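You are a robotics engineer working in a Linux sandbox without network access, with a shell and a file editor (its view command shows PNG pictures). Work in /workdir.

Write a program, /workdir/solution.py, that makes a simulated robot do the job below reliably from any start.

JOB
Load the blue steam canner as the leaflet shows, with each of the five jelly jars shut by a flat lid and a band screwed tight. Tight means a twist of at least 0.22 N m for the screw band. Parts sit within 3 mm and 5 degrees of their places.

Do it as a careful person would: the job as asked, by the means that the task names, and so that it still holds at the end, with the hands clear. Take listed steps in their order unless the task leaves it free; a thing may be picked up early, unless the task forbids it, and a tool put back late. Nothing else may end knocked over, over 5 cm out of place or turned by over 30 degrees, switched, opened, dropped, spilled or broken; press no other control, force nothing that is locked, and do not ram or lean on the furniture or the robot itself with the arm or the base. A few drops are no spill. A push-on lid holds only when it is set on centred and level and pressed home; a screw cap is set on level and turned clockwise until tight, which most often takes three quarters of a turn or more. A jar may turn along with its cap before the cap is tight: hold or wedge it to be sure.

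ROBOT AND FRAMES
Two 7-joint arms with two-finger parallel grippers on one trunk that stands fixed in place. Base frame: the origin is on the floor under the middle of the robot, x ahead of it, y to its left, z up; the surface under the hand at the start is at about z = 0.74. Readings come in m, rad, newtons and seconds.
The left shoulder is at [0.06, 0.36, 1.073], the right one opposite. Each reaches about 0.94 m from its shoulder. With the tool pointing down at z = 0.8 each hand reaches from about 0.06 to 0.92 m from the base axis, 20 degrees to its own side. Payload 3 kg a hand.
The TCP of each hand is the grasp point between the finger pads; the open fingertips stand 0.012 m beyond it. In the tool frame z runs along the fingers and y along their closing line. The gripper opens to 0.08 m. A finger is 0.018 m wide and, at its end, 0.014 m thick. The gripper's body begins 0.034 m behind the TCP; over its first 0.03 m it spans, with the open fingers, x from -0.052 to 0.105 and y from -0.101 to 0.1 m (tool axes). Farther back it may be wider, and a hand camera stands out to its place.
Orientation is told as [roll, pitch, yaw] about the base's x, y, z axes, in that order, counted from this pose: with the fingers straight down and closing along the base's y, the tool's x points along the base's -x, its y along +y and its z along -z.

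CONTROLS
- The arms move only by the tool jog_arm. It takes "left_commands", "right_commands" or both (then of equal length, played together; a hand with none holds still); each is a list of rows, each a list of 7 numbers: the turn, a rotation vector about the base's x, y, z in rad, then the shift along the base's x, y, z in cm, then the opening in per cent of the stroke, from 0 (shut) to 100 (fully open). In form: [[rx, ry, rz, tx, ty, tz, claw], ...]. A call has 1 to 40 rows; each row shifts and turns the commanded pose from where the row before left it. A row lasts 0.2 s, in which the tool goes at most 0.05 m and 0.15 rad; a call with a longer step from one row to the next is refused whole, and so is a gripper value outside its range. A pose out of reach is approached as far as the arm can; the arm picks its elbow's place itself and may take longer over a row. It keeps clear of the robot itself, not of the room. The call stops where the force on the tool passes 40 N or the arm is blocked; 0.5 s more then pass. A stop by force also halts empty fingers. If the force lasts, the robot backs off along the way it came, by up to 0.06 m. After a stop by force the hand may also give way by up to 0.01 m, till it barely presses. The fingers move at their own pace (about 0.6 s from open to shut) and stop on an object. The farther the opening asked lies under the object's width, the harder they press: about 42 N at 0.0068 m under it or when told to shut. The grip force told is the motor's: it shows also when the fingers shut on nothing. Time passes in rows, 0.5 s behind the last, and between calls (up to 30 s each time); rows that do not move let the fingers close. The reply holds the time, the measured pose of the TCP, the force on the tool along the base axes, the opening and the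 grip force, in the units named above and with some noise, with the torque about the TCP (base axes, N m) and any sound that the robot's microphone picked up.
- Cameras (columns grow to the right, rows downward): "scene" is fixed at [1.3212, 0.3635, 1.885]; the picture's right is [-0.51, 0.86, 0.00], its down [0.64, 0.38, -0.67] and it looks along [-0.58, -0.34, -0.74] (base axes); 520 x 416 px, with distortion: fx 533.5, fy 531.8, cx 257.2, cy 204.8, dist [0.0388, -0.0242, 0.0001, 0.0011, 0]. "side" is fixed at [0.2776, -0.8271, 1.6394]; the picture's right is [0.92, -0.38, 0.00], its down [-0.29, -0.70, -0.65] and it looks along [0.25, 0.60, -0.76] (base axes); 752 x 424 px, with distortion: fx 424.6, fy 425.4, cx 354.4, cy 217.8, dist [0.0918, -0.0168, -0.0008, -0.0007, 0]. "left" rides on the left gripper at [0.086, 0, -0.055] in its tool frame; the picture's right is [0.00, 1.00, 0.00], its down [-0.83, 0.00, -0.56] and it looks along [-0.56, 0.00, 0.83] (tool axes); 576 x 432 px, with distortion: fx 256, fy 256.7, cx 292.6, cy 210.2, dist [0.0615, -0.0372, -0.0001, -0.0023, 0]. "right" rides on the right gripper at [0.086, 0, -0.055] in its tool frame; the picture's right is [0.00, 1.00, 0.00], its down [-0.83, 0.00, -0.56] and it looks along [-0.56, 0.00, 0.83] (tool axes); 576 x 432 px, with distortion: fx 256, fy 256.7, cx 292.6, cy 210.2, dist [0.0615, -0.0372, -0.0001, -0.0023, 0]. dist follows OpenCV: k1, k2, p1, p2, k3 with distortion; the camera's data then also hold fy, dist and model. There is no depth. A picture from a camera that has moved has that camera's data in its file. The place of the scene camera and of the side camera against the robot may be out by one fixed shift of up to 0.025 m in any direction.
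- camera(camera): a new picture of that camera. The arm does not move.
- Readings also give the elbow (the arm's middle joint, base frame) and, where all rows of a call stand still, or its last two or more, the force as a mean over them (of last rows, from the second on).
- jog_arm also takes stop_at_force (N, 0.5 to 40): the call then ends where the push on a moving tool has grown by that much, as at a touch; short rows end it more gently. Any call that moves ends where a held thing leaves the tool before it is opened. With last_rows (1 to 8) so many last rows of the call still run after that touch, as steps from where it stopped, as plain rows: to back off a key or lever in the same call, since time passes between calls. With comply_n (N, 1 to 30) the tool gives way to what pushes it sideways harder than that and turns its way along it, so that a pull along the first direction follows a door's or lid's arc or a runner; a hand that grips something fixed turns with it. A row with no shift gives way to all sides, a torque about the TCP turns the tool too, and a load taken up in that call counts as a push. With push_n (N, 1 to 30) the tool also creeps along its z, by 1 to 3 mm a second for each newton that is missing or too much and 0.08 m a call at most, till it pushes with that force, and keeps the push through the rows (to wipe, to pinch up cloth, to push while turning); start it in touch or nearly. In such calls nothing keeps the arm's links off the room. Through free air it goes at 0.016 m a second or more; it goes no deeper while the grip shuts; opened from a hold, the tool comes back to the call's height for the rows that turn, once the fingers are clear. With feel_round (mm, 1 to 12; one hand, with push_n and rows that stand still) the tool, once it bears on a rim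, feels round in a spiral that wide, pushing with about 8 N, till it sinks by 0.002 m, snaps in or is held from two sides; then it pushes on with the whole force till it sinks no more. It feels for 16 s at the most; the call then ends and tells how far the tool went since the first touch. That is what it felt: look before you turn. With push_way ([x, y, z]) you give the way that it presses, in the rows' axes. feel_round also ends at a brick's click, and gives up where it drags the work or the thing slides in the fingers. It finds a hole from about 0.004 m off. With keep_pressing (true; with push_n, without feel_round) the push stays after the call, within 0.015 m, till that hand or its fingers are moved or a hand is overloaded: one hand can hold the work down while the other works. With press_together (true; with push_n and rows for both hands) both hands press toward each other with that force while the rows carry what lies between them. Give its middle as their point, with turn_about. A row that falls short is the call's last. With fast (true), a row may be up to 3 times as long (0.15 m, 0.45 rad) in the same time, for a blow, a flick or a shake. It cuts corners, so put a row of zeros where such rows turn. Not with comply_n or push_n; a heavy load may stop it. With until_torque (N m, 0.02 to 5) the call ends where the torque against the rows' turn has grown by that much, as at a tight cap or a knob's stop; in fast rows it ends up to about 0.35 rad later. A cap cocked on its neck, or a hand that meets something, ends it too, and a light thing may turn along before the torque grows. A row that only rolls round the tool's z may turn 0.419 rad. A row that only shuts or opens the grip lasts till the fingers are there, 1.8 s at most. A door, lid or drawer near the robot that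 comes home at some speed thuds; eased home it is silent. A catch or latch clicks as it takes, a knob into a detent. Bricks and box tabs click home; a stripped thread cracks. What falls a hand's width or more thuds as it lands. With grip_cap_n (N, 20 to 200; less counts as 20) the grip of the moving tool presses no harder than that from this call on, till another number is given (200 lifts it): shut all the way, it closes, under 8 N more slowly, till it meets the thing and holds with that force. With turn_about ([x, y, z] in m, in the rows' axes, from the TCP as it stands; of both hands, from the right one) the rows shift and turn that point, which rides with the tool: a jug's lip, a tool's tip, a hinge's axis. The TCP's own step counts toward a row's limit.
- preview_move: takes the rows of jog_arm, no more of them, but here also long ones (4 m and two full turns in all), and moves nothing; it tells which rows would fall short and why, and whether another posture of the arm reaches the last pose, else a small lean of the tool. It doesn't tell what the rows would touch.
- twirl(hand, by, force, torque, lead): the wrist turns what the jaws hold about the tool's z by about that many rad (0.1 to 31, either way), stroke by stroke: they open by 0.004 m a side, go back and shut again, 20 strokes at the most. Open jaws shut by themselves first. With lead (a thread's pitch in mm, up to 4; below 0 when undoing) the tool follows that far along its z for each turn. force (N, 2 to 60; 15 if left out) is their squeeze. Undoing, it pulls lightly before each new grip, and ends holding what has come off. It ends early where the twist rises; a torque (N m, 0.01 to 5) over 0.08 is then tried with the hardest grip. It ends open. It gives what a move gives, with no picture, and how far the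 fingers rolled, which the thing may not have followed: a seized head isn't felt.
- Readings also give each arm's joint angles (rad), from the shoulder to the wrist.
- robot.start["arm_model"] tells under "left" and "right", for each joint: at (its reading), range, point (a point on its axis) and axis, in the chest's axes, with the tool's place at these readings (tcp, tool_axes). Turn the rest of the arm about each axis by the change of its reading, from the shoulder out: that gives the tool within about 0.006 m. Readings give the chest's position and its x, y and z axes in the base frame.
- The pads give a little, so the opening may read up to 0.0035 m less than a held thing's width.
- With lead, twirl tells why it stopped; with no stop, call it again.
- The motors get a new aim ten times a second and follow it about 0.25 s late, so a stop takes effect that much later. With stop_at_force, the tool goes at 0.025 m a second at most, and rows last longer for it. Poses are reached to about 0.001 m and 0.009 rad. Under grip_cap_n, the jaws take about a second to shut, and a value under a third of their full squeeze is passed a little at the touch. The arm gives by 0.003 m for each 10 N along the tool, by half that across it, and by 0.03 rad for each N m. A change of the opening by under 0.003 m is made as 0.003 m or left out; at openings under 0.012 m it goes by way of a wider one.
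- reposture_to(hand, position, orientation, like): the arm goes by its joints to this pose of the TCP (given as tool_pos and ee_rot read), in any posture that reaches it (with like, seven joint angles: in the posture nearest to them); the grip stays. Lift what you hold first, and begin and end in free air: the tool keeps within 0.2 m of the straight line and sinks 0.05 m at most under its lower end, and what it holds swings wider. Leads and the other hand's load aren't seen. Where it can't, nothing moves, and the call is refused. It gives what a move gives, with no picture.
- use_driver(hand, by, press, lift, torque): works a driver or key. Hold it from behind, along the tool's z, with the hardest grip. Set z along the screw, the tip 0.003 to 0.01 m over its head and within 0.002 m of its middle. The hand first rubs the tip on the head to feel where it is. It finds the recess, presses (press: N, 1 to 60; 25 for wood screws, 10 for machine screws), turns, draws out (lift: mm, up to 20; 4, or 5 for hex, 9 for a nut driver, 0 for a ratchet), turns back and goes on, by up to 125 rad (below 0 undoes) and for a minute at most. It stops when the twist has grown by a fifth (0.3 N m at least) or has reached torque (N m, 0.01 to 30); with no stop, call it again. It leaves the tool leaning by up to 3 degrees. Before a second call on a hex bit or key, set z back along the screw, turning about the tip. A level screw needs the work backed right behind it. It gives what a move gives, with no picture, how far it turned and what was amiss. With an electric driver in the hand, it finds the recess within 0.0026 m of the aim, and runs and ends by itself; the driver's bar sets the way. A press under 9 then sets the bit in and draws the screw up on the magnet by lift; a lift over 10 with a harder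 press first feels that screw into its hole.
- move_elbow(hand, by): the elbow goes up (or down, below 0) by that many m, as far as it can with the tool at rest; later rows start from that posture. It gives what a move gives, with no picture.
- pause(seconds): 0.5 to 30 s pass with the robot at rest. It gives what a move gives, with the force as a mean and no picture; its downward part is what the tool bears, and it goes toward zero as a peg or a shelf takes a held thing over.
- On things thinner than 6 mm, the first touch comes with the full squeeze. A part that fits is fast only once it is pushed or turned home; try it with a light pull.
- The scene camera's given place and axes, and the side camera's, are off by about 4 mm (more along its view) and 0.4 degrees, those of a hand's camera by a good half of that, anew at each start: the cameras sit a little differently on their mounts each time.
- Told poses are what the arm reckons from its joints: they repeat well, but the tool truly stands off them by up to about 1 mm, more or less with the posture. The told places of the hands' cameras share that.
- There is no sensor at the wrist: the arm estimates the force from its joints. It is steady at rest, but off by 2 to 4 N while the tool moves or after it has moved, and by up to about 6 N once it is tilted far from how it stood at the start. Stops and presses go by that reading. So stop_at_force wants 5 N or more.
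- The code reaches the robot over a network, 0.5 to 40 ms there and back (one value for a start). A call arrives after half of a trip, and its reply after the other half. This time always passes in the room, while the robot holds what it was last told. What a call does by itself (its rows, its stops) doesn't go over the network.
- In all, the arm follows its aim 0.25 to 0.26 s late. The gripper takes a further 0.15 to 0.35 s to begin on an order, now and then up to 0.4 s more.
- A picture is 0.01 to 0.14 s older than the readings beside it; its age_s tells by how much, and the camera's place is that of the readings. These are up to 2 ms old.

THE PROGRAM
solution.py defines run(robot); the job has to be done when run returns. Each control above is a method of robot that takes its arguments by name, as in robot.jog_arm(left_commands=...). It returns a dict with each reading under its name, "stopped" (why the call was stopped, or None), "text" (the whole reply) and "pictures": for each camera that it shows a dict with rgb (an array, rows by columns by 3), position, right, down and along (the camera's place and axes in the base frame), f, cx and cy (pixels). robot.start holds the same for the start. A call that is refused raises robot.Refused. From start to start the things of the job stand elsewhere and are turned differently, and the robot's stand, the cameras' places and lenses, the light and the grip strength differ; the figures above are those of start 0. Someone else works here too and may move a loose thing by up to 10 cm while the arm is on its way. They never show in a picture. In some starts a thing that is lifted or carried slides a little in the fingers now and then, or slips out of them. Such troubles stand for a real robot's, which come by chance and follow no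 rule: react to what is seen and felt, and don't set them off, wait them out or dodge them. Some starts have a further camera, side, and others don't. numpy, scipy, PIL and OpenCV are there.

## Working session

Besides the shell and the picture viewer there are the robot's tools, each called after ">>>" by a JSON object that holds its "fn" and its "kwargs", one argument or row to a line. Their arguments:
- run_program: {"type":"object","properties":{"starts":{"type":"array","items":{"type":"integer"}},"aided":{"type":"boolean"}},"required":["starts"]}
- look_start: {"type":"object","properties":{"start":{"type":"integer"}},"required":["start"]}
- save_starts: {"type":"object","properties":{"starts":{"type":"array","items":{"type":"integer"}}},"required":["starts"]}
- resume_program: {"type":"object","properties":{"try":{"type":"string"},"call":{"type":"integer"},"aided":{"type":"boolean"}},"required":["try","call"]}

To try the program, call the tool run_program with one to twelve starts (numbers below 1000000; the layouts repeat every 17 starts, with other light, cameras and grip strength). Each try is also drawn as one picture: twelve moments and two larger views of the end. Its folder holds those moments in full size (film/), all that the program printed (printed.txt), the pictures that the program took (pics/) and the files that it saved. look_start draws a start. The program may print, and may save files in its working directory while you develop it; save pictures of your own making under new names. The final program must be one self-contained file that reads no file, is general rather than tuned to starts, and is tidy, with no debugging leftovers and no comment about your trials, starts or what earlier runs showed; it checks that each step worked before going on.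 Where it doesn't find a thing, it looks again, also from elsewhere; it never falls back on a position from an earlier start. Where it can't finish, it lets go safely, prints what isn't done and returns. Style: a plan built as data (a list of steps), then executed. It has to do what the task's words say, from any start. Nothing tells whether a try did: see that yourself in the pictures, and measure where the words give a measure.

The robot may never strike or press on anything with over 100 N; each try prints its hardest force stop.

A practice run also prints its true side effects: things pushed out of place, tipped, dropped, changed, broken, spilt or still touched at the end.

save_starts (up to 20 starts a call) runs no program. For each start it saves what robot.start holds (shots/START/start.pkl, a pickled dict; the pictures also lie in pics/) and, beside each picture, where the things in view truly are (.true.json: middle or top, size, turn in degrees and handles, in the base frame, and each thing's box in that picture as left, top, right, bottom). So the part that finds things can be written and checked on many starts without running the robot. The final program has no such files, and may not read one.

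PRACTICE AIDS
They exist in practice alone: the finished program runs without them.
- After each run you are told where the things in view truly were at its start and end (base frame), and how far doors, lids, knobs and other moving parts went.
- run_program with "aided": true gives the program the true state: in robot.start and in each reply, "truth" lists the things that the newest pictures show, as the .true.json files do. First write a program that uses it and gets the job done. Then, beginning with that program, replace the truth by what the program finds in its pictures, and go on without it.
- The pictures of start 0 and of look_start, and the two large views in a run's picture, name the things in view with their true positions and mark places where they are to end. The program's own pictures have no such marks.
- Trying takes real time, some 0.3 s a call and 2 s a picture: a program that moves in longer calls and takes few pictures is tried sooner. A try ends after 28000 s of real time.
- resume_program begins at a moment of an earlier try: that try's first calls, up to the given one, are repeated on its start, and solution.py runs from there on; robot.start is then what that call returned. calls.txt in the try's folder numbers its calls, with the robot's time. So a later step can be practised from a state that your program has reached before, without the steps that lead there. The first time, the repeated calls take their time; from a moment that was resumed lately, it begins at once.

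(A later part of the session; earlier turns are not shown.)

```bash
cd /workdir; ls; ls dev; wc -l dev/{head,consts,view,find,motion,job,plan}.py; cat dev/build.sh
```

```text
dev
pics
runs
shots
solution.py
start0
v
armdata.py
base.py
build.sh
cache_009_start1_left.pkl
cache_009_start1_right.pkl
cache_009_start2_left.pkl
cache_009_start2_right.pkl
cache_009_start3_left.pkl
cache_009_start3_right.pkl
cache_009_start4_left.pkl
cache_009_start4_right.pkl
cache_009_start6_left.pkl
cache_009_start6_right.pkl
cache_009_start9_left.pkl
cache_009_start9_right.pkl
cache_011_start17_left.pkl
cache_011_start17_right.pkl
cache_011_start18_right.pkl
cache_011_start19_left.pkl
cache_011_start19_right.pkl
cache_011_start20_left.pkl
cache_011_start20_right.pkl
cache_011_start21_left.pkl
cache_011_start21_right.pkl
cache_011_start22_left.pkl
cache_011_start22_right.pkl
cache_011_start23_left.pkl
cache_011_start23_right.pkl
cache_011_start26_left.pkl
cache_011_start26_right.pkl
cache_011_start28_left.pkl
cache_011_start28_right.pkl
cache_011_start30_left.pkl
cache_011_start30_right.pkl
cache_011_start31_left.pkl
cache_011_start31_right.pkl
cache_011_start32_left.pkl
cache_011_start32_right.pkl
cal011.pkl
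col.pkl
consts.py
consts_v12.py
consts_v13.py
consts_v7.py
debug.py
dv.py
ed.py
ends.py
exp10.py
final_v1.py
final_v2.py
final_v3.py
final_v4.py
final_v5.py
find.py
find_v12.py
find_v13.py
find_v2.py
find_v7.py
fits.py
head.py
job.py
job_v1.py
job_v10.py
job_v11.py
job_v12.py
job_v13.py
job_v2.py
job_v3.py
job_v4.py
job_v5.py
job_v6.py
job_v7.py
job_v8.py
job_v9.py
kin.py
lg
lib.py
motion.py
motion_old.py
motion_v12.py
motion_v4.py
motion_v6.py
motion_v8.py
o0
o1
off.py
pc.py
pl.py
plan.py
pp.py
pr.sh
sm
t1.py
t10.py
t11.py
t12.py
t13.py
t14.py
t15.py
t16.py
t17.py
t18.py
t19.py
t2.py
t20.py
t21.py
t22.py
t23.py
t24.py
t25.py
t26.py
t27.py
t28.py
t29.py
t3.py
t30.py
t31.py
t32.py
t33.py
t34.py
t35.py
t36.py
t37.py
t38.py
t39.py
t4.py
t40.py
t41.py
t42.py
t43.py
t44.py
t45.py
t46.py
t47.py
t48.py
t49.py
t5.py
t50.py
t51.py
t52.py
t53.py
t54.py
t55.py
t56.py
t57.py
t58.py
t59.py
t6.py
t60.py
t61.py
t7.py
t8.py
t9.py
view.py
view_v11.py
view_v12.py
x1.py
x10.py
x11.py
x12.py
x13.py
x14.py
x15.py
x16.py
x17.py
x18.py
x2.py
x2band.py
x2jar.py
x3.py
x4.py
x5.py
x6.py
x7.py
x8.py
x9.py
xdrop.py
xdrop2.py
xfresh.py
   49 dev/head.py
   82 dev/consts.py
   91 dev/view.py
  255 dev/find.py
  180 dev/motion.py
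  838 dev/job.py
   52 dev/plan.py
 1547 total
#!/bin/bash
# build.sh [debug [extra.py | RUN CALL [COUNT]]]
cd /workdir/dev
{ cat head.py consts.py; echo; cat view.py; echo; cat find.py motion.py job.py plan.py
  [ "$1" = debug ] && cat debug.py
  if [ -n "$3" ]; then echo "def run(robot): resume(robot, '$2', $3, ${4:-99})"; elif [ -n "$2" ]; then cat $2; fi; } > ../solution.py
python3 -c "import ast;ast.parse(open('/workdir/solution.py').read())" && wc -l ../solution.py
```

```bash
cd /workdir; dev/build.sh; cmp solution.py dev/final_v5.py && echo same; cat dev/head.py dev/consts.py dev/view.py dev/motion.py dev/plan.py
```

```text
1549 ../solution.py
same
"""Loads the steam canner in the leaflet's order: rack, jars, lids, bands screwed tight, dome and thermometer.

All things are found with the hands' cameras. The plan is a list of steps; each step checks its own result, and one
that goes wrong is tried again after a new look at the table. Lengths are in m and angles in rad, in the base frame.
A thing's foot is the middle of its underside.
"""
import itertools
from collections import namedtuple

import cv2
import numpy as np
from scipy import ndimage
from scipy.optimize import least_squares
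from scipy.spatial.transform import Rotation

TABLE = 0.74
UP = np.array([0.0, 0.0, 1.0])
TOOL_DOWN = np.diag([-1.0, 1.0, -1.0])


def unit(v):
    v = np.asarray(v, float)
    return v / np.linalg.norm(v, axis=-1, keepdims=True)


def turn(vector):
    return Rotation.from_rotvec(vector).as_matrix()


def heading(angle):
    return np.stack([np.cos(angle), np.sin(angle), np.zeros_like(angle)], -1)


def wrap(angle):
    return (angle + np.pi) % (2 * np.pi) - np.pi


def at(point, z):
    return np.array([point[0], point[1], z], float)


def apart(a, b):
    """The level distance between points."""
    return np.linalg.norm(np.asarray(a)[..., :2] - np.asarray(b)[..., :2], axis=-1)


def bearing(point, origin):
    return np.arctan2(point[1] - origin[1], point[0] - origin[0])


# A finger from its tip to its root: z in the tool's axes, then its inner and outer face from the jaw's opening.
FINGER = [(0.012, -0.001, 0.015), (-0.010, 0.0, 0.018), (-0.030, 0.006, 0.030), (-0.045, 0.0, 0.036)]
POCKET_RADIUS, HOLE_RADIUS, PLATE = 0.060, 0.016, 0.011
DIAL_RADIUS, DIAL_HALF, STEM_RADIUS, STEM_TIP = 0.0196, 0.005, 0.003, 0.042
LEAFLET_HALF, LEAFLET_HEIGHT, LEAFLET_SLOPE = 0.21, 0.25, 0.36
RAIL, JAR_RIM, KNOB_TOP, FINGERTIP = 0.758, 0.813, 0.094, 0.012
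OVER_PAN, CRUISE, HIGH = 0.792, 0.895, 0.935
PROBES = np.array([(0, 0, 0), (1, 0, 0), (-1, 0, 0), (0, 1, 0), (0, -1, 0), (2, 0, 0), (-2, 0, 0)])
AHEAD = np.array([0.7, 0.0, TABLE])  # the middle of the area that is searched
YAWS = np.radians(np.arange(-180, 180, 6))
RACK_PLAY = np.radians(np.arange(-9, 10, 1.5))
EASY_POSTURE = [0.0, -0.55, 0.0, 2.7, 0.0, 1.0, 0.0]
SIDEWAYS_POSTURE = [0.4, 0.3, -0.3, 2.3, 1.4, 1.6, -2.0]

# How a round thing looks: its edges as circles (radius, height over its foot) and how well they must fit,
# then a circle on it, its colour there and the share of the circle that must show it.
Look = namedtuple("Look", "circles fit probe colour share")
LOOKS = {
    "pan": Look([(0.110, 0.0375), (0.1045, 0.0375), (0.0963, 0.026)], 0.12, (0.106, 0.035), "blue", 0.1),
    "rack": Look([(0.0936, 0.011), (0.011, 0.060)], 0.2, (0.080, 0.011), "metal", 0.3),
    "knob": Look([(0.0105, 0.060), (0.011, 0.049)], 0.18, (0.006, 0.060), "black", 0.3),
    "jar": Look([(0.0193, 0.058), (0.0222, 0.058), (0.0193, 0.051)], 0.22, (0.014, 0.055), "jelly", 0.25),
    "lid": Look([(0.023, 0.003), (0.023, 0.0028), (0.0186, 0.003)], 0.3, (0.012, 0.002), "metal", 0.5),
    "band": Look([(0.0182, 0.013), (0.0258, 0.013)], 0.32, (0.022, 0.013), "gold", 0.4),
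    "shut jar": Look([(0.0182, 0.061), (0.0258, 0.061)], 0.28, (0.022, 0.061), "gold", 0.4),
    "dial": Look([(0.0191, 0.1045)], 0.25, (0.01, 0.1045), "pale", 0.7),
    "dome": Look([(0.018, 0.094), (0.0053, 0.094), (0.018, 0.080)], 0.25, (0.012, 0.094), "black", 0.0),
    "block": Look([(0.0036, 0.027)], 0.1, (0.0, 0.027), "spot", 0.0),
}

# A thing that may lie anyhow, about its middle and along its axis: half its height, its rims (radius, level and how
# much of them shows from the far end), its wall (radius, from, to), coloured rings (radius, level, colour), the ways
# in which it rests (tilt of the axis, height of the middle) and how well it must fit.
Body = namedtuple("Body", "half rims wall patches rests fit")
JAR_BASE = [(0.0235, -0.025, 0.5), (0.0255, -0.029, 0)]
BODIES = {
    "thermometer": Body(0.005, [(0.0191, 0.005, 0.5), (0.0196, -0.005, 0.5)], (0.003, -0.042, -0.007),
                        [(0.0157, 0.0, "metal")], [(3.14, 0.005), (1.13, 0.02), (0.26, 0.0406)], 0.165),
    "jar": Body(0.029, [(0.0193, 0.022, 0.5), (0.0222, 0.029, 0.5), *JAR_BASE], (0.0235, -0.025, 0.011),
                [(0.012, 0.0, "jelly")], [(0, 0.029), (1.57, 0.0255), (3.14, 0.029)], 0.18),
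    "shut jar": Body(0.029, [(0.0258, 0.032, 0.5), (0.0182, 0.032, 0), (0.0258, 0.019, 0.5), *JAR_BASE],
                     (0.0235, -0.025, 0.011), [(0.012, 0.0, "jelly"), (0.022, 0.032, "gold"), (0.012, -0.029, "jelly")],
                     [(0, 0.029), (1.57, 0.0255), (3.14, 0.032)], 0.24),
    "lid": Body(0.002, [(0.023, 0.001, 0.5), (0.023, -0.001, 0.5), (0.0186, 0.001, 0), (0.0186, -0.001, 0)],
                (0.023, -0.001, 0.001), [(0.021, 0.001, "metal"), (0.021, -0.001, "jelly")],
                [(0, 0.002), (0, 0.01), (0, 0.02), (0.2, 0.006), (0.45, 0.013), (0.45, 0.019)], 0.33),
    "band": Body(0.0065, [(0.0258, 0.0065, 0.5), (0.0182, 0.0065, 1), (0.0258, -0.0065, 0.5), (0.0235, -0.0065, 0)],
                 (0.0258, -0.0065, 0.0065), [(0.0245, 0.0, "gold")],
                 [(0, 0.0065), (3.14, 0.0065), (0, 0.0145), (0.3, 0.013), (2.84, 0.013), (1.57, 0.0258)], 0.25),
}
RESTS_IN_RACK = [(0.2, 0.048), (0.4, 0.051), (0.6, 0.052), (0.8, 0.053), (1.1, 0.054), (1.4, 0.054), (3.14, 0.046)]

# How a part is handled: the height of the grip over its foot, its width there, the jaws' opening round it,
# how far the hand may lean, and the height of its foot when it sits in the canner.
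Part = namedtuple("Part", "grip width opening lean seat")
PARTS = {
    "rack": Part(0.056, 0.0215, 0.040, 0.98, 0.744),
    "jar": Part(0.045, 0.051, 0.064, 0.45, 0.755),
    "lid": Part(0.0105, 0.044, 0.058, 0.0, 0.8115),
    "band": Part(0.015, 0.050, 0.062, 0.0, 0.8076),
    "shut jar": Part(0.050, 0.051, 0.062, 0.2, 0.755),
    "dome": Part(0.087, 0.0355, 0.056, 0.98, 0.768),
}

# What is seen of a jar in each of its states: the kind of look and the height of that look's foot.
TOPS = {"jar": ("jar", 0.755), "lid": ("lid", 0.8115), "tight": ("shut jar", 0.755)}

# The room that a thing takes, as rings round its foot: inner radius, outer radius, height.
SHAPES = {
    "pan": [(0.095, 0.111, 0.038)],
    "rack": [(-1, 0.094, 0.024), (-1, 0.011, 0.062)],
    "jar": [(-1, 0.026, 0.061)],
    "lid": [(-1, 0.023, 0.003)],
    "band": [(-1, 0.026, 0.013)],
    "shut jar": [(-1, 0.026, 0.061)],
    "dome": [(-1, 0.103, 0.055), (-1, 0.085, 0.068), (-1, 0.05, 0.076), (-1, 0.018, 0.094)],
    "block": [(-1, 0.034, 0.027)],
    "rail": [(-1, 0.012, 0.0), (-1, 0.031, -0.010)],
    "meter": [(-1, 0.032, 0.040), (-1, 0.02, 0.0505)],
    "bump": [(-1, 0.0, 0.003)],
}

def sample(image, uv):
    """The image's values between its pixels; zero outside it."""
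    flat = uv.reshape(-1, 2)
    padded = np.zeros((len(flat) // 1024 * 1024 + 1024, 2), np.float32)
    padded[:len(flat)] = flat
    values = cv2.remap(image, padded.reshape(-1, 1024, 2), None, cv2.INTER_LINEAR)
    return values.reshape(-1, *image.shape[2:])[:len(flat)].reshape(uv.shape[:-1] + image.shape[2:])


class Camera:
    """What is learnt of a hand's camera: its true place on the mount and how it shows the table's wood."""

    def __init__(self):
        self.mount = np.zeros(6)
        self.wood = None


class View:
    """A picture of a hand's camera, with its colours and edges and without the hand itself."""

    def __init__(self, picture, camera, tcp, tool, opening):
        self.picture, self.tcp, self.tool = picture, tcp, tool
        self.focal = np.array([picture["f"], picture.get("fy", picture["f"])])
        self.middle = np.array([picture["cx"], picture["cy"]])
        self.distortion = np.array(picture.get("dist", np.zeros(5)), float)
        self.remount(camera.mount)
        self.free = self.mask_hand(opening)
        rgb = cv2.GaussianBlur(picture["rgb"].astype(np.float32), (0, 0), 0.7)

        slope = cv2.Scharr(rgb, -1, 1, 0) + 1j * cv2.Scharr(rgb, -1, 0, 1)
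        twice, power = (slope ** 2).sum(2), (abs(slope) ** 2).sum(2)
        twice *= self.free / (cv2.dilate(power, np.ones((5, 5))) + 12 * np.percentile(power, 40) + 2e4)
        self.edges = np.dstack([twice.real, twice.imag, self.free]).astype(np.float32)

        tones = np.log(rgb + 8) @ np.float32([[1, 0, -1], [0.5, -1, 0.5], [1 / 3] * 3]).T
        if camera.wood is None:
            table = level_grid(AHEAD, (0.1, 0.45), 0.004)
            seen = self.read(tones, table)[self.read(self.free, table) > 0.99]
            camera.wood = np.median(seen[seen[:, 0] > np.percentile(seen[:, 0], 30)], 0)
        warm, pink, light = np.moveaxis(tones - camera.wood, -1, 0)
        self.warm, self.light = warm, light
        jelly, glare = pink + 0.1 * warm > 0.05, rgb[..., :2].min(2) > 235
        wood = (abs(warm) < 0.2) & (abs(pink) < 0.06)
        spot = cv2.morphologyEx(light, cv2.MORPH_BLACKHAT, np.ones((9, 9))) > 0.15
        colours = {
            "wood": wood,
            "jelly": jelly,
            "blue": warm < -0.55,
            "gold": (pink < -0.045) & (warm > -0.2) | glare,
            "metal": (warm > -0.65) & (warm < -0.2) & ~jelly,
            "pale": light > -0.25,
            "black": (light < -0.15) & (warm < -0.05) & ~jelly,
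            "spot": cv2.dilate(np.uint8(spot & (cv2.blur(np.float32(wood), (15, 15)) > 0.7)), np.ones((3, 3))),
        }
        self.colours = {name: mask * self.free for name, mask in colours.items()}

    def remount(self, mount):
        """Correct the camera's told place by a shift and a turn in its own axes."""
        told = Rotation.from_matrix([self.picture[key] for key in ("right", "down", "along")]).as_matrix()
        self.origin = self.picture["position"] + mount[:3] @ told
        self.axes = turn(mount[3:]) @ told

    def mask_hand(self, opening):
        """One where the picture shows the room, zero where it shows the fingers."""
        mask = np.ones(self.picture["rgb"].shape[:2], np.uint8)
        for side, ends in itertools.product((-1, 1), zip(FINGER, FINGER[1:])):
            corners = [(x, side * (opening / 2 + y), z) for z, *ys in ends for y in ys for x in (-0.011, 0.011)]
            outline = self.pixels(self.tcp + corners @ self.tool.T).astype(np.int32)
            cv2.fillConvexPoly(mask, cv2.convexHull(outline), 0)
        mask[-25:] = 0
        return cv2.erode(mask, np.ones((5, 5)), borderValue=0).astype(np.float32)

    def pixels(self, points):
        """Where points lie in the picture."""
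        x, y, z = np.tensordot(self.axes, points - self.origin, (1, -1))
        x, y = x / np.maximum(z, 1e-3), y / np.maximum(z, 1e-3)
        k1, k2, p1, p2, k3 = self.distortion
        r2 = np.minimum(x * x + y * y, 2.3)
        radial = 1 + r2 * (k1 + r2 * (k2 + r2 * k3)) + 2 * np.clip(p1 * y + p2 * x, -0.1, 0.1)
        return np.stack([x * radial + p2 * r2, y * radial + p1 * r2], -1) * self.focal + self.middle

    def read(self, image, points):
        return sample(image, self.pixels(points))

    def follow(self, curves):
        """For each point of the curves: how well an edge runs along it (-1 to 1) and whether it is in view."""
        uv = self.pixels(curves)
        way = np.gradient(uv[..., 0] + 1j * uv[..., 1], axis=-1) ** 2
        found = sample(self.edges, uv)
        return -(found[..., 0] * way.real + found[..., 1] * way.imag) / (abs(way) + 1e-9), found[..., 2]


class Trouble(Exception):
    """A step went wrong and has to be looked at again."""


class OutOfReach(Trouble):
    """An arm fell short of a pose."""


def require(condition, trouble):
    if not condition:
        raise Trouble(trouble)


def attitude(yaw, lean=0.0):
    """Tool axes: turned by yaw, the fingers leaning by lean towards the side away from the camera."""
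    return turn(np.multiply.outer(yaw, UP)) @ turn([0, -lean, 0]) @ TOOL_DOWN


def yaw_of(axes):
    """The turn about the vertical that is left of these tool axes once they are set upright."""
    _, _, z, w = Rotation.from_matrix(axes @ TOOL_DOWN).as_quat()
    return wrap(2 * np.arctan2(z, w))


def upright_lean(axis):
    """The hand's lean at which an axis, given in the tool's axes, points up."""
    return np.arctan2(-axis[0], -axis[2])


def hand_outline(opening):
    """Points on the fingers, the gripper's body and the wrist, in the tool's axes."""
    z, inner, outer = np.array(FINGER[2::-1]).T
    fingers = [(x, side * (opening / 2 + np.interp(level, z, face)), level) for level in np.linspace(z[0], z[-1], 7)
               for face in (inner, outer) for x in (-0.009, 0.0, 0.009) for side in (-1, 1)]
    body = level_grid([0, 0, -0.034], (0.03, 0.1), 0.02).reshape(-1, 3)
    mount = level_grid([0.027, 0, -0.034], (0.08, 0.03), 0.02).reshape(-1, 3)
    return np.concatenate([fingers, body, mount, mount[:4] - 0.04 * UP, mount[-4:] - 0.04 * UP, ring(0.05, -0.2, 8)])


def grip_point(kind, foot):
    """Where a part is gripped; on the lids' rail there is room to take it deeper between the fingers."""
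    return foot + (0.0065 if foot[2] > RAIL - 0.001 else PARTS[kind].grip) * UP


# What a hand holds: its kind, how far under the grip its foot hangs, and the hand's pose for putting it back.
Hold = namedtuple("Hold", "kind drop origin axes")


class Arm:
    """One arm with its gripper and camera. Both arms share the robot's newest readings."""

    def __init__(self, robot, readings, name):
        self.robot, self.readings, self.name = robot, readings, name
        self.side = 1.0 if name == "left" else -1.0
        self.home = np.array([0.42, self.side * 0.42, 1.05])
        self.shoulder = np.add(readings["arm_model"][name]["point"][0], readings["chest position"])
        self.camera, self.hold, self.lobby, self.opening = Camera(), None, None, self.width

    def read(self, key):
        return np.array(self.readings[f"{self.name}_{key}"], float)

    pos = property(lambda self: self.read("tool_pos"))
    width = property(lambda self: float(self.read("width")))
    axes = property(lambda self: Rotation.from_euler("xyz", self.read("ee_rot")).as_matrix() @ TOOL_DOWN)

    def call(self, control, **arguments):
        reply = getattr(self.robot, control)(**arguments)
        self.readings.update(reply)
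        return reply

    def easy_yaw(self, point):
        """The yaw at which the last joint is in the middle of its range."""
        return bearing(point, self.shoulder) - self.side * np.pi / 4

    def stretch(self, point, axes):
        """The distance from the shoulder to the wrist."""
        fingers = axes[..., 2]
        flange = point - 0.207 * fingers - self.shoulder
        along = (flange * fingers).sum(-1, keepdims=True)
        return np.hypot(along[..., 0], np.linalg.norm(flange - along * fingers, axis=-1) - 0.088)

    def within_reach(self, point, axes):
        """The point, drawn in towards the shoulder as far as the arm needs it."""
        while self.stretch(point, axes) > 0.704 and apart(point, self.shoulder) > 0.5:
            point = point - 0.002 * heading(bearing(point, self.shoulder))
        return point

    def row(self, spin=(0, 0, 0), shift=(0, 0, 0)):
        """A row for jog_arm that keeps the opening last asked for."""
        return [*map(float, spin), *(100 * float(value) for value in shift), min(100.0, self.opening / 0.0008)]

    def path(self, poses, step):
        """The hand's pose, then poses at most a row apart through the given ones, within the last joint's range."""
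        path = [(self.pos, self.axes)]
        for pose in poses:
            ends = path[-1], pose
            yaws = [self.easy_yaw(point) + wrap(yaw_of(axes) - self.easy_yaw(point)) for point, axes in ends]
            first, last = (turn(-yaw * UP) @ axes for yaw, (_, axes) in zip(yaws, ends))
            tip, way = Rotation.from_matrix(last @ first.T).as_rotvec(), ends[1][0] - ends[0][0]
            count = int(max(np.linalg.norm(way) / step, np.hypot(yaws[1] - yaws[0], np.linalg.norm(tip)) / 0.139)) + 1
            path += [(ends[0][0] + share * way, turn(np.interp(share, (0, 1), yaws) * UP) @ turn(share * tip) @ first)
                     for share in np.arange(1, count + 1) / count]
        return path

    def rows(self, poses, step):
        path = self.path(poses, step)
        return [self.row(Rotation.from_matrix(b[1] @ a[1].T).as_rotvec(), b[0] - a[0]) for a, b in zip(path, path[1:])]

    def jog(self, rows, **options):
        """Play the rows until they are stopped or fall short; returns the last reply."""
        for first in range(0, len(rows), 40):
            reply = self.call("jog_arm", **{f"{self.name}_commands": rows[first:first + 40]}, **options)
            if reply["stopped"] or "out of reach" in reply["text"]:
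                break
        return reply

    def follow(self, poses, step=0.045):
        """Go through these poses in free air and come to rest."""
        reply = self.jog(self.rows(poses, step) + [self.row()] * 2)
        require(not reply["stopped"], f"the {self.name} arm was {reply['stopped']}")
        if "out of reach" in reply["text"]:
            raise OutOfReach(f"the {self.name} arm doesn't reach there")

    def move(self, point, axes=None, step=0.045):
        self.follow([(point, self.axes if axes is None else axes)], step)

    def align(self, point, axes):
        """Go to a pose, then take out what the arm fell short by."""
        self.move(point, axes)
        if np.linalg.norm(self.pos - point) > 0.0003:
            self.move(point, axes)
        require(np.linalg.norm(self.pos - point) < 0.003, f"the {self.name} arm doesn't reach there")

    def creep(self, point, step=0.005, force=7):
        """Go slowly towards a point until something is touched; returns the way that is left."""
        self.jog(self.rows([(point, self.axes)], step), stop_at_force=force)
        return np.linalg.norm(self.pos - point)

    def reposture(self, point, axes, posture):
        """Go to a pose by the joints, into the posture nearest to the given one."""
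        angles = Rotation.from_matrix(axes @ TOOL_DOWN).as_euler("xyz").tolist()
        reply = self.call("reposture_to", hand=self.name, position=point.tolist(), orientation=angles, like=posture)
        require(not reply["stopped"], f"the {self.name} arm was {reply['stopped']}")

    def reach_in(self, point, axes):
        """From home, lay the hand over by the joints in a lobby on its own side, then come in to the point."""
        lobby = np.array([max(point[0], 0.56), self.side * 0.26, 1.0])
        self.reposture(lobby, axes, SIDEWAYS_POSTURE)
        self.lobby = lobby
        self.follow([(point - 0.02 * axes[:, 2], axes), (point, axes)])

    def straighten(self):
        """Draw back or up, then go home by the joints, fingers down and elbow up; failing that, from elsewhere."""
        if self.lobby is not None:
            lobby, self.lobby = self.lobby, None
            self.jog(self.rows([(self.pos - 0.05 * self.axes[:, 2], self.axes), (lobby, self.axes)], 0.025))
        elif self.pos[2] < 0.97:
            self.jog(self.rows([(self.within_reach(at(self.pos, 0.99), self.axes), self.axes)], 0.03))
        for ahead, inward in ((0.2, 0.06), (0.15, 0.16), (0.0, 0.0)):
            try:
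                return self.reposture(self.home, attitude(0), EASY_POSTURE)
            except self.robot.Refused:
                self.move(self.home + (ahead, -self.side * inward, 0.0), attitude(0))

    def roll(self, angle):
        """Turn the hand about its fingers."""
        self.jog([self.row(self.axes[:, 2] * angle / 12)] * 12 + [self.row()] * 2)

    def grip(self, opening, force=200):
        self.opening = opening
        self.jog([self.row()], grip_cap_n=force)

    def holds(self, width):
        return abs(self.width - width) < 0.004

    def look(self):
        picture = self.call("camera", camera=self.name)["pictures"][self.name]
        return View(picture, self.camera, self.pos, self.axes, self.width)


Step = namedtuple("Step", "name action")


def make_plan(job):
    """The leaflet's steps, in their order."""
    plan = [
        Step("find the parts", job.survey),
        Step("check the right camera", lambda: job.calibrate_camera(job.right)),
        Step("rack into the pan", job.load_rack),
        Step("check the left camera", lambda: job.calibrate_camera(job.left)),
    ]
    plan += [Step(f"jar {n} into the rack", job.load_jar) for n in range(1, 6)]
    plan += [Step(f"lid {n} on its jar", job.load_lid) for n in range(1, 6)]
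    for n in range(1, 6):
        plan.append(Step(f"band {n} on its jar", job.load_band))
        plan.append(Step(f"band {n} screwed down", job.screw_down))
        plan.append(Step(f"band {n} tight", job.tighten))
    return plan + [
        Step("rack in the pan's middle", job.centre_rack),
        Step("dome on the pan", job.load_dome),
        Step("thermometer into the dome", job.load_meter),
    ]


def carry_out(job, step):
    """Try a step; after trouble, let go, look at the table anew and try again."""
    for attempt in range(16):
        try:
            job.attempt = attempt
            if attempt:
                job.let_go()
                job.survey()
            step.action()
            return True
        except Exception as trouble:  # whatever it was, nothing may be left hanging in a hand
            print(f"{step.name}: {trouble}")
    return False


def run(robot):
    """Carry out the plan as far as it goes, take the hands clear and tell what is left."""
    job = Job(robot)
    plan = make_plan(job)
    done = list(itertools.takewhile(lambda step: carry_out(job, step), plan))
    try:
        job.let_go()
    except (Trouble, robot.Refused) as trouble:
        print(f"taking the hands clear: {trouble}")
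    left = [step.name for step in plan[len(done):]]
    print(f"Not done: {', '.join(left)}." if left else "The canner is loaded.")
```

```bash
cd /workdir; sed -n 1,430p dev/job.py
```

```text
class Job:
    """What is known of the table and the canner, and the steps of the work."""

    def __init__(self, robot):
        readings = dict(robot.start)
        self.left, self.right = Arm(robot, readings, "left"), Arm(robot, readings, "right")
        self.pan, self.leaflet = None, None
        self.rack, self.rack_yaw = None, None
        self.pockets = ["empty"] * 5  # then jar, lid, band, screwed, lifted and tight
        self.jars = np.zeros((5, 3))
        self.dome = None
        self.table = {kind: [] for kind in SHAPES}
        self.misses = {kind: [] for kind in SHAPES}
        self.views = []
        self.attempt = 0

    def missing(self):
        """How many things of each kind are still outside the canner."""
        jars, lids, bands = np.cumsum([self.pockets.count(state) for state in ("empty", "jar", "lid")])
        return {"dome": int(self.dome is None), "rack": int(self.rack is None), "jar": jars, "lid": lids, "band": bands,
                "shut jar": self.pockets.count("lifted"), "block": 1}

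    def seated(self):
        """The feet of the jars that stand in the rack."""
        return [foot for foot, state in zip(self.jars, self.pockets) if state not in ("empty", "lifted")]

    # Getting about

    @property
    def cruise(self):
        """The height at which a hand passes over everything."""
        return CRUISE if self.dome is None else HIGH

    def other(self, arm):
        return self.right if arm is self.left else self.left

    def route(self, arm, point, axes):
        """Up, in from the leaflet and the edge of the reach, across while turning, out and down."""
        height = max(point[2], HIGH if arm.hold and arm.hold.kind == "dome" else self.cruise)
        swing = Rotation.from_matrix(axes @ arm.axes.T).magnitude()
        if apart(point, arm.pos) < 0.008 and swing < 0.05:
            return [(point, axes)]

        def inside(end):
            end = at(end, max(height, end[2]))
            end[0] = min(end[0], np.inf if self.pan is None else self.pan[0] + 0.02)
            return end - max(0.0, apart(end, arm.shoulder) - 0.70) * heading(bearing(end, arm.shoulder))

        poses = [(at(arm.pos, max(height, arm.pos[2])), arm.axes)]
        if apart(point, arm.pos) > 0.04 or swing > 0.2:
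            poses += [(inside(arm.pos), arm.axes), (inside(point), axes)]
        poses += [(at(point, height), axes)]
        path = arm.path([(arm.within_reach(*pose), pose[1]) for pose in poses], 0.044)[1:]
        return [(arm.within_reach(*pose), pose[1]) for pose in path] + [(point, axes)]

    def travel(self, arm, point, axes):
        """Take the route to a pose; where a joint comes to its end on the way, set out anew from home."""
        if arm.lobby is not None:
            arm.straighten()
        try:
            arm.follow(self.route(arm, point, axes))
        except OutOfReach:
            arm.straighten()
            arm.follow(self.route(arm, point, axes))

    def park(self, arm):
        """Take the hand home, out of the other one's way, and undo any drift of the elbow."""
        if np.linalg.norm(arm.pos - arm.home) > 0.02:
            self.travel(arm, arm.home, attitude(0))
        if abs(arm.read("joint angles") - EASY_POSTURE).max() > 0.55:
            arm.straighten()

    def arm_for(self, point, usual, reach=0.86):
        """The usual arm, unless only the other one gets there; the idle one is taken out of the way."""
        arm = min((usual, self.other(usual)), key=lambda one: max(reach, apart(point, one.shoulder)))
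        self.park(self.other(arm))
        return arm

    def obstacles(self, point, spare, within):
        """Rings (x, y, inner radius, outer radius, top) for the things round a point, but for those within spare."""
        things = [(kind, foot) for kind, feet in self.table.items() for foot in feet]
        things += [("jar", foot) for foot in self.seated()]
        things += [(kind, foot) for kind, foot in (("rack", self.rack), ("dome", self.dome)) if foot is not None]
        things = [(kind, foot) for kind, foot in things if apart(foot, point) >= spare] + [("pan", self.pan)]
        rings = [(*foot[:2], *radii, foot[2] + top) for kind, foot in things for *radii, top in SHAPES[kind]]
        return np.array([one for one in rings if apart(one, point) < one[3] + within]).reshape(-1, 5)

    def off_leaflet(self, points):
        """How far points are clear of the leaflet and what it hides."""
        foot, yaw = self.leaflet
        back, side, z = np.moveaxis((points - foot) @ turn(yaw * UP), -1, 0)
        return np.max([LEAFLET_SLOPE * z - back, abs(side) - LEAFLET_HALF, z - LEAFLET_HEIGHT], 0)

    def awkwardness(self, arm, point, yaws, lean, opening, spare=0.012):
        """How badly the hand fits at the point with each of the yaws; infinite where it can't."""
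        axes = attitude(yaws, lean)
        hand = point + hand_outline(opening) @ axes.swapaxes(1, 2)
        rings = np.r_[self.obstacles(point, spare, 0.15), [(0, 0, -1, 9, TABLE - 0.001)]]
        away = apart(hand[:, :, None], rings)
        gaps = np.maximum(np.maximum(away - rings[:, 3], rings[:, 2] - away), hand[..., 2:] - rings[:, 4]).min(1)
        leaflet = self.off_leaflet(hand).min(1)
        gaps = np.c_[gaps, leaflet]
        roll = abs(wrap(yaws - arm.easy_yaw(point)))
        stretch = np.maximum(arm.stretch(point, axes), arm.stretch(point + 0.04 * UP, axes))
        cost = ((1 - gaps / 0.012).clip(0) ** 2).sum(1) + 0.01 * roll ** 2 + lean ** 2
        cost += 20 * (stretch - 0.69).clip(0) + 15 * (0.045 - leaflet).clip(0)
        return np.where((gaps.min(1) > -0.002) & (roll < 2.55) & (stretch < 0.706), cost, np.inf)

    def choose(self, arm, picks, place, opening, most):
        """The number of the pick that suits the hand best, and its attitudes there and at the place, with one lean."""
        options = []
        for lean in np.linspace(-most, most, 2 * round(most / 0.07) + 1):
            *costs, later = (self.awkwardness(arm, point, YAWS, lean, opening) for point in (*picks, place))
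            options += [(cost.min() + later.min(), number, YAWS[[cost.argmin(), later.argmin()]], lean)
                        for number, cost in enumerate(costs)]
        cost, number, yaws, lean = min(options, key=lambda one: one[0])
        require(np.isfinite(cost), f"the {arm.name} hand has no room or reach there")
        return number, *attitude(yaws, lean)

    # Looking

    def look_at(self, arm, point, roll, height):
        """A view straight down on a point, with the wrist rolled from the middle of its range."""
        yaw = arm.easy_yaw(point) + roll
        self.travel(arm, arm.within_reach(at(point, height), attitude(yaw)), attitude(yaw))
        return arm.look()

    def seek(self, arm, near, find):
        """What find makes of the hand's view; where that is nothing, of views from other sides."""
        found, upright = find(arm.look()), turn(-yaw_of(arm.axes) * UP) @ arm.axes
        point = at(near, max(arm.pos[2] + 0.01, CRUISE - 0.02))
        yaws = arm.easy_yaw(near) + np.array([1.6, 0.0, -1.6])
        for yaw in sorted(yaws, key=lambda yaw: -abs(wrap(yaw - yaw_of(arm.axes))))[:2]:
            if found is None:
                axes = turn(yaw * UP) @ upright
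                self.travel(arm, arm.within_reach(point, axes), axes)
                found = find(arm.look())
        return found

    def sight(self, arm, kind, near, half=0.012):
        """The foot of a thing near a point that the hand is over."""
        foot = self.seek(arm, near, lambda view: locate(view, kind, near, half))
        require(foot is not None, f"the {kind} isn't where it was")
        return foot

    def sight_round(self, arm, kind, near, half=0.015):
        """A thing's foot as the mean of views from three sides."""
        feet = [locate(self.look_at(arm, near, roll, HIGH), kind, near, half) for roll in (2.1, 0.0, -2.1)]
        feet = np.array([foot for foot in feet if foot is not None])
        require(len(feet) > 1 and np.ptp(feet, 0).max() < 0.72 * half, f"the {kind} isn't where it was")
        return feet.mean(0)

    def survey(self):
        """Find the pan and all that still stands on the table."""
        self.views = []
        for arm in (self.left, self.right):
            self.overlook(arm, (0.52, arm.side * 0.28), -0.2)
        rough = self.find_pan() if self.pan is None else self.pan
        x, y, _ = AHEAD if rough is None else rough
        for arm in (self.right, self.left):
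            self.overlook(arm, (x - 0.2, y + arm.side * 0.1), -0.2)
            self.overlook(arm, (min(x - 0.02, 0.7), y + arm.side * 0.33), -0.1)
        foot = self.find_pan()
        require(foot is not None, "the pan isn't in view")
        self.move_pan(foot, 0.008)
        self.leaflet = self.leaflet or find_leaflet(self.views, self.pan)
        for kind, count in self.missing().items():
            self.table[kind] = self.find_loose(kind, count)
        if not self.table["rail"]:
            pairs = [(a, b) for a, b in itertools.combinations(self.table["lid"], 2) if apart(a, b) < 0.07]
            self.table["rail"] = [a + share * (b - a) for a, b in pairs for share in np.linspace(-0.35, 1.35, 8)]
        self.table["meter"] = self.find_glints()[:1]

    def find_pan(self):
        """The pan's foot in the survey's views, or None; once it is covered, going by the dome's knob."""
        kind, z = ("pan", TABLE) if self.dome is None else ("dome", self.dome[2])
        found = search(self.views, kind, at(AHEAD, z), 0.32)
        return at(found[0][1], TABLE) if found else None

    def overlook(self, arm, point, lean):
        """Add a view from high over a point to the survey; each new attempt looks from another place."""
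        self.park(self.other(arm))
        arm.opening = 0.08
        self.travel(arm, at(point, 1.06) + (0, (0.0, 0.04, -0.04)[self.attempt % 3], 0), attitude(0, lean))
        self.views.append(arm.look())

    def find_glints(self):
        """Places where the thermometer may be, the likeliest first: the table's edge glints too."""
        taken = [(self.pan, 0.11)] + [(foot, SHAPES[kind][0][1] + 0.008) for kind in PARTS for foot in self.table[kind]]
        front = min([self.pan[0] - 0.2] + [point[0] for point in self.table["rail"]]) - 0.03
        return [point for point in self.ranked("meter", search_patches(self.views, "metal", self.pan, (0.28, 0.66)))
                if point[0] > front and all(apart(point, foot) > radius for foot, radius in taken)]

    def move_pan(self, foot, slack=0.0):
        """Note where the pan is seen; what it holds goes along when it has really moved."""
        if self.pan is not None and apart(foot, self.pan) > 0.008 and self.rack is not None:
            self.rack, self.jars = self.rack + foot - self.pan, self.jars + foot - self.pan
            self.dome = None if self.dome is None else at(foot, self.dome[2])
        if self.pan is None or apart(foot, self.pan) > slack:
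            self.pan = foot

    def ranked(self, kind, found):
        """The places of some finds, given as (score, place), the likeliest first; the leaflet's pictures don't count.

        Lids belong on their rail, a band looks like a shut jar, the dome gleams and a close look may have failed.
        """

        def trust(score, foot):
            alike = self.table["band"] if kind == "shut jar" else []
            doubts = sum(apart(foot, other) < 0.03 for other in self.misses[kind])
            doubts += 2 * any(apart(foot, other) < 0.06 for other in alike)
            doubts += kind != "dome" and any(apart(foot, other) < 0.1 for other in self.table["dome"])
            return score * 0.45 ** doubts + 0.05 * (foot[2] >= RAIL)

        return [foot for _, foot in sorted(found, key=lambda one: -trust(*one)) if self.off_leaflet(foot) > 0.008]

    def find_loose(self, kind, count):
        """The likeliest feet of so many parts; a mere patch of the right colour may be one that has fallen over."""
        if not count:
            return []
        levels, half = (RAIL, TABLE) if kind == "lid" else (TABLE,), (0.32, 0.66)
        found = [one for z in levels for one in search(self.views, kind, at(self.pan, z), half)]
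        if kind in BODIES:
            patches = search_patches(self.views, BODIES[kind].patches[0][2], self.pan, half)
            found += [(0.15 * score, point) for score, point in patches]
        feet = []
        for foot in self.ranked(kind, found):
            near = min(apart(foot, arm.shoulder) for arm in (self.left, self.right)) < 0.92
            if near and apart(foot, self.pan) > 0.115 and all(apart(foot, other) > 0.04 for other in feet):
                feet.append(foot)
        return feet[:count]

    def calibrate_camera(self, arm):
        """Learn the true place of the hand's camera from three views of the rack's steam holes."""
        foot = self.loose("rack")[0] if self.rack is None else self.rack
        self.park(self.other(arm))
        found = calibrate([self.look_at(arm, foot, arm.side * roll, 0.88) for roll in (2, 0, -2)], foot)
        self.misses["rack"] += [] if found else [foot]
        require(found, "the rack's holes aren't clear")
        arm.camera.mount, foot, self.rack_yaw = found
        if self.rack is None:
            self.table["rack"] = [foot]
        else:
            self.rack = foot

    def loose(self, kind):
        """The feet of the parts of a kind that are seen on the table."""
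        require(self.table[kind], f"no {kind} is in view")
        return self.table[kind]

    # Taking and setting down

    def approach(self, arm, kind, foot, axes, opening):
        """Hover close over a thing; returns its foot once two looks agree on it."""
        arm.opening, top = opening, LOOKS[kind].circles[-1 if kind == "rack" else 0][1]
        self.travel(arm, arm.within_reach(at(foot, max(CRUISE, foot[2] + top + 0.06)), axes), axes)
        first = self.sight(arm, kind, foot, 0.007 if kind == "knob" else 0.02)
        require(apart(first, foot) < 0.012, f"the {kind} has moved")
        self.travel(arm, first + (top + 0.026) * UP, axes)
        foot = self.sight(arm, kind, first, 0.008)
        require(apart(first, foot) < 0.006, f"the {kind} is moving")
        self.travel(arm, foot + (top + 0.022) * UP, axes)
        arm.align(foot + (top + 0.022) * UP, axes)
        return foot

    def grasp(self, arm, kind, point, width):
        """Close on a thing at this point. For a lid the fingertips may rest on the table, and the grip is light."""
        if kind == "lid" and arm.axes[2, 2] < -0.8:
            left = arm.creep(point + 0.005 * UP) + 0.005
            left = arm.creep(point, step=0.0004, force=5) if left < 0.007 else left
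        else:
            left = arm.creep(point)
        if left > 0.0036:
            self.table["bump"] += [arm.pos + arm.axes @ (0, side * (arm.width / 2 + 0.007), 0.012) for side in (-1, 1)]
            raise Trouble(f"the hand met something on its way to the {kind}")
        self.table["bump"] = []
        arm.grip(0.0, 20 if kind == "lid" else 200)
        require(arm.holds(width), f"the {kind} isn't properly between the fingers")

    def fetch(self, arm, kind, seat):
        """Take the handiest part of a kind off the table; returns the hand's attitude for setting it on the seat."""
        part, feet = PARTS[kind], self.loose(kind)
        self.park(self.other(arm))
        foot = feet[0]
        try:
            points = [grip_point(kind, foot) for foot in feet]
            number, pick, place = self.choose(arm, points, seat + part.grip * UP, part.opening, part.lean)
            foot = feet.pop(number)
            foot = self.approach(arm, kind, foot, pick, part.opening)
        except Trouble:
            self.misses[kind].append(foot)
            if kind in BODIES:
                self.put_right(self.arm_for(foot, arm, 0.78), kind, foot)
            raise
        self.misses[kind].append(foot)  # until it is in the hand
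        self.grasp(arm, kind, grip_point(kind, foot), part.width)
        self.misses[kind].pop()
        arm.hold = Hold(kind, arm.pos[2] - foot[2], arm.pos, pick)
        arm.move(arm.pos + 0.015 * UP, pick, step=0.008)
        require(arm.holds(part.width), f"the {kind} slipped out")
        return place

    def lower(self, arm, seat, axes, hover, depth, aim=None):
        """Set what the hand holds on its seat, which aim finds anew in a view; depth is how far it goes in.

        Where it lands on an edge instead, the places round about are tried in turn.
        """
        kind, drop = arm.hold.kind, max(arm.hold.drop, FINGERTIP)
        above = arm.within_reach(seat + (drop + hover) * UP, axes)
        for aside in PROBES * (0.0013 if kind == "band" else 0.0022):
            self.travel(arm, above, axes)
            require(arm.width > 0.01, f"the {kind} slipped out")
            view = arm.look()
            slide = 0.0 if kind == "lid" else slide_of(view, kind, arm.pos - drop * UP)
            if aim:
                found = aim(view)
                seat = self.seek(arm, seat, aim) if found is None else found
                require(seat is not None, f"the place for the {kind} isn't where it was")
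            point = seat + (drop + slide) * UP + turn(yaw_of(axes) * UP) @ aside
            self.travel(arm, point + (depth + 0.005) * UP, axes)
            arm.align(point + (depth + 0.005) * UP, axes)
            arm.creep(point - (min(0.004, depth / 2) + max(slide, 0.0)) * UP, step=0.0015, force=6)
            require(arm.width > 0.01, f"the {kind} slipped out")
            if arm.pos[2] - point[2] < np.clip(depth - 0.0013, 0.003, 0.006):
                return seat
        raise Trouble(f"the {kind} doesn't go into its place")

    def release(self, arm, opening, rise=0.05):
        """Open the fingers and draw them up."""
        arm.grip(opening)
        arm.hold = None
        arm.move(arm.pos + 0.02 * UP, step=0.01)
        arm.move(arm.within_reach(arm.pos + (rise - 0.02) * UP, arm.axes))

    def let_go(self):
        """Put back whatever is held, then take both hands clear."""
        for arm in sorted((self.left, self.right), key=lambda one: one.hold is not None):
            if arm.hold and arm.width > 0.003:
                self.travel(arm, arm.within_reach(arm.hold.origin + 0.08 * UP, arm.hold.axes), arm.hold.axes)
                arm.creep(at(arm.hold.origin, max(arm.hold.origin[2] - 0.006, TABLE + 0.014)), step=0.003)
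            arm.hold = None
            if arm.opening == 0:
                arm.grip(min(0.08, arm.width + 0.012))
            if arm.lobby is None:
                arm.jog(arm.rows([(arm.within_reach(arm.pos + 0.04 * UP, arm.axes), arm.axes)], 0.015))
            self.park(arm)

    # Things that lie anyhow

    def inspect(self, arm, kind, near):
        """The middle and axis of a thing near a point, from views all round it, or None."""
        rolls, in_rack = np.array([2.3, 1.15, 0.0, -1.15, -2.3]), apart(near, self.pan) < 0.09
        cameras = near - 0.07 * heading(arm.easy_yaw(near) + rolls)
        rolls = rolls if in_rack else rolls[apart(cameras, self.pan) > 0.11][:4]
        views = [self.look_at(arm, near, roll, self.cruise) for roll in rolls]
        fit, middle, axis = find_body(views, kind, near, RESTS_IN_RACK if in_rack else BODIES[kind].rests)
        return (middle, axis) if fit > BODIES[kind].fit else None

    def grip_across(self, arm, point, axis, opening, later):
        """The hand's best attitude for closing across an axis, as squarely as there is room for.

        later tells the cost of that axis in the tool's axes.
        """
        yaws = wrap(bearing(axis, UP) + YAWS)
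        for skew in (0.06, 0.2, 0.4, 0.7):
            some, options = yaws[abs(attitude(yaws)[..., 1] @ axis) < skew], []
            for lean in np.linspace(-0.96, 0.96, 41):
                costs = self.awkwardness(arm, point, some, lean, opening)
                options += [(cost + later(axis @ axes), axes) for cost, axes in zip(costs, attitude(some, lean))
                            if np.isfinite(cost)]
            if options:
                return min(options, key=lambda one: one[0])[1]
        raise Trouble(f"the {arm.name} hand has no room or reach there")

    def take(self, arm, kind, point, axes, width):
        """Come down on a thing, take it and draw it out from under the pan's rim."""
        arm.opening = min(width + 0.016, 0.059)
        self.travel(arm, point + 0.052 * UP, axes)
        arm.align(point + 0.05 * UP, axes)
        self.grasp(arm, kind, point, width)
        arm.hold = Hold(kind, 0.0, arm.pos, axes)
        clear = (point[2] < 0.78) * max(0.0, 0.136 - apart(point, self.pan)) * heading(bearing(point, self.pan))
        arm.follow([(point + 0.008 * UP, axes), (point + 0.012 * UP + clear, axes)], step=0.008)
        require(arm.holds(width), f"the {kind} slipped out")

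    def set_aside(self, arm, kind, height, lean):
        """Give what the hand holds a free spot to be put back on, turned so that it can't roll to the table's front."""
        spots = level_grid(self.pan + (-0.09, -self.pan[1], height), (0.09, 0.3), 0.015).reshape(-1, 3)
        rings = self.obstacles(self.pan, 0.0, np.inf)
        room = (apart(spots[:, None], rings) - rings[:, 3]).min(1).clip(max=0.12)
        far = np.maximum(apart(spots, self.left.shoulder), apart(spots, self.right.shoulder))
        spot = spots[np.argmax(room - 0.05 * far - (far - 0.76).clip(0))]
        yaws = arm.easy_yaw(spot) + np.r_[-2.3:-0.8:0.1, 0.9:2.4:0.1]
        costs = self.awkwardness(arm, spot, yaws, lean, 0.064) + np.sin(yaws) ** 2
        arm.hold = Hold(kind, 0.0, spot, attitude(yaws[costs.argmin()], lean))

    def face_off(self, arm, middle, lean, roll=0.0):
        """Hold a thing's middle before the other hand's open fingers, both hands leaning alike and this one rolled."""
        other, meeting = self.other(arm), np.array([self.pan[0] - 0.17, 0.0, CRUISE if lean < 1 else 1.0])
        axes, facing = (attitude(-one.side * np.pi / 2, lean) for one in (arm, other))
        axes, other.opening = axes @ turn(-arm.side * roll * UP), 0.066
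        self.park(arm)
        arm.reach_in(meeting - axes @ middle, axes)
        other.reach_in(meeting - 0.07 * facing[:, 2], facing)

    def gauge(self, arm, kind, middle, axis):
        """Measure a thing in the hand from three sides; its middle and axis are in the tool's axes."""
        other, views = self.other(arm), [self.left.look(), self.right.look()]
        other.roll(-other.side * np.pi / 2)
        views.append(other.look())
        other.roll(other.side * np.pi / 2)
        fit, middle, axis = find_held(views, kind, arm.pos, arm.axes, middle, axis)
        require(fit > 0.1 and arm.width > 0.003, f"the {kind} isn't in the hand")
        return (middle - arm.pos) @ arm.axes, axis @ arm.axes

    def hand_over(self, giver, kind, middle, axis, lean, depth, width):
        """Pass a thing to the other hand, which takes it from its top, depth short of its middle and leaning by lean.

        Its middle and axis are given in the giver's axes and returned in the taker's.
        """
        taker = self.other(giver)
        crossed = np.pi / 2 if kind in ("lid", "band") else 0.0
        self.face_off(giver, middle, (np.pi + lean + np.arctan2(axis[0], axis[2])) / 2, crossed)
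        middle, axis = self.gauge(giver, kind, middle, axis)
        middle, axis, facing = giver.pos + giver.axes @ middle, giver.axes @ axis, taker.axes
        taker.align(middle - (depth + 0.027) * facing[:, 2], facing)
        self.grasp(taker, kind, middle - depth * facing[:, 2], width)
        giver.grip(0.064)
```

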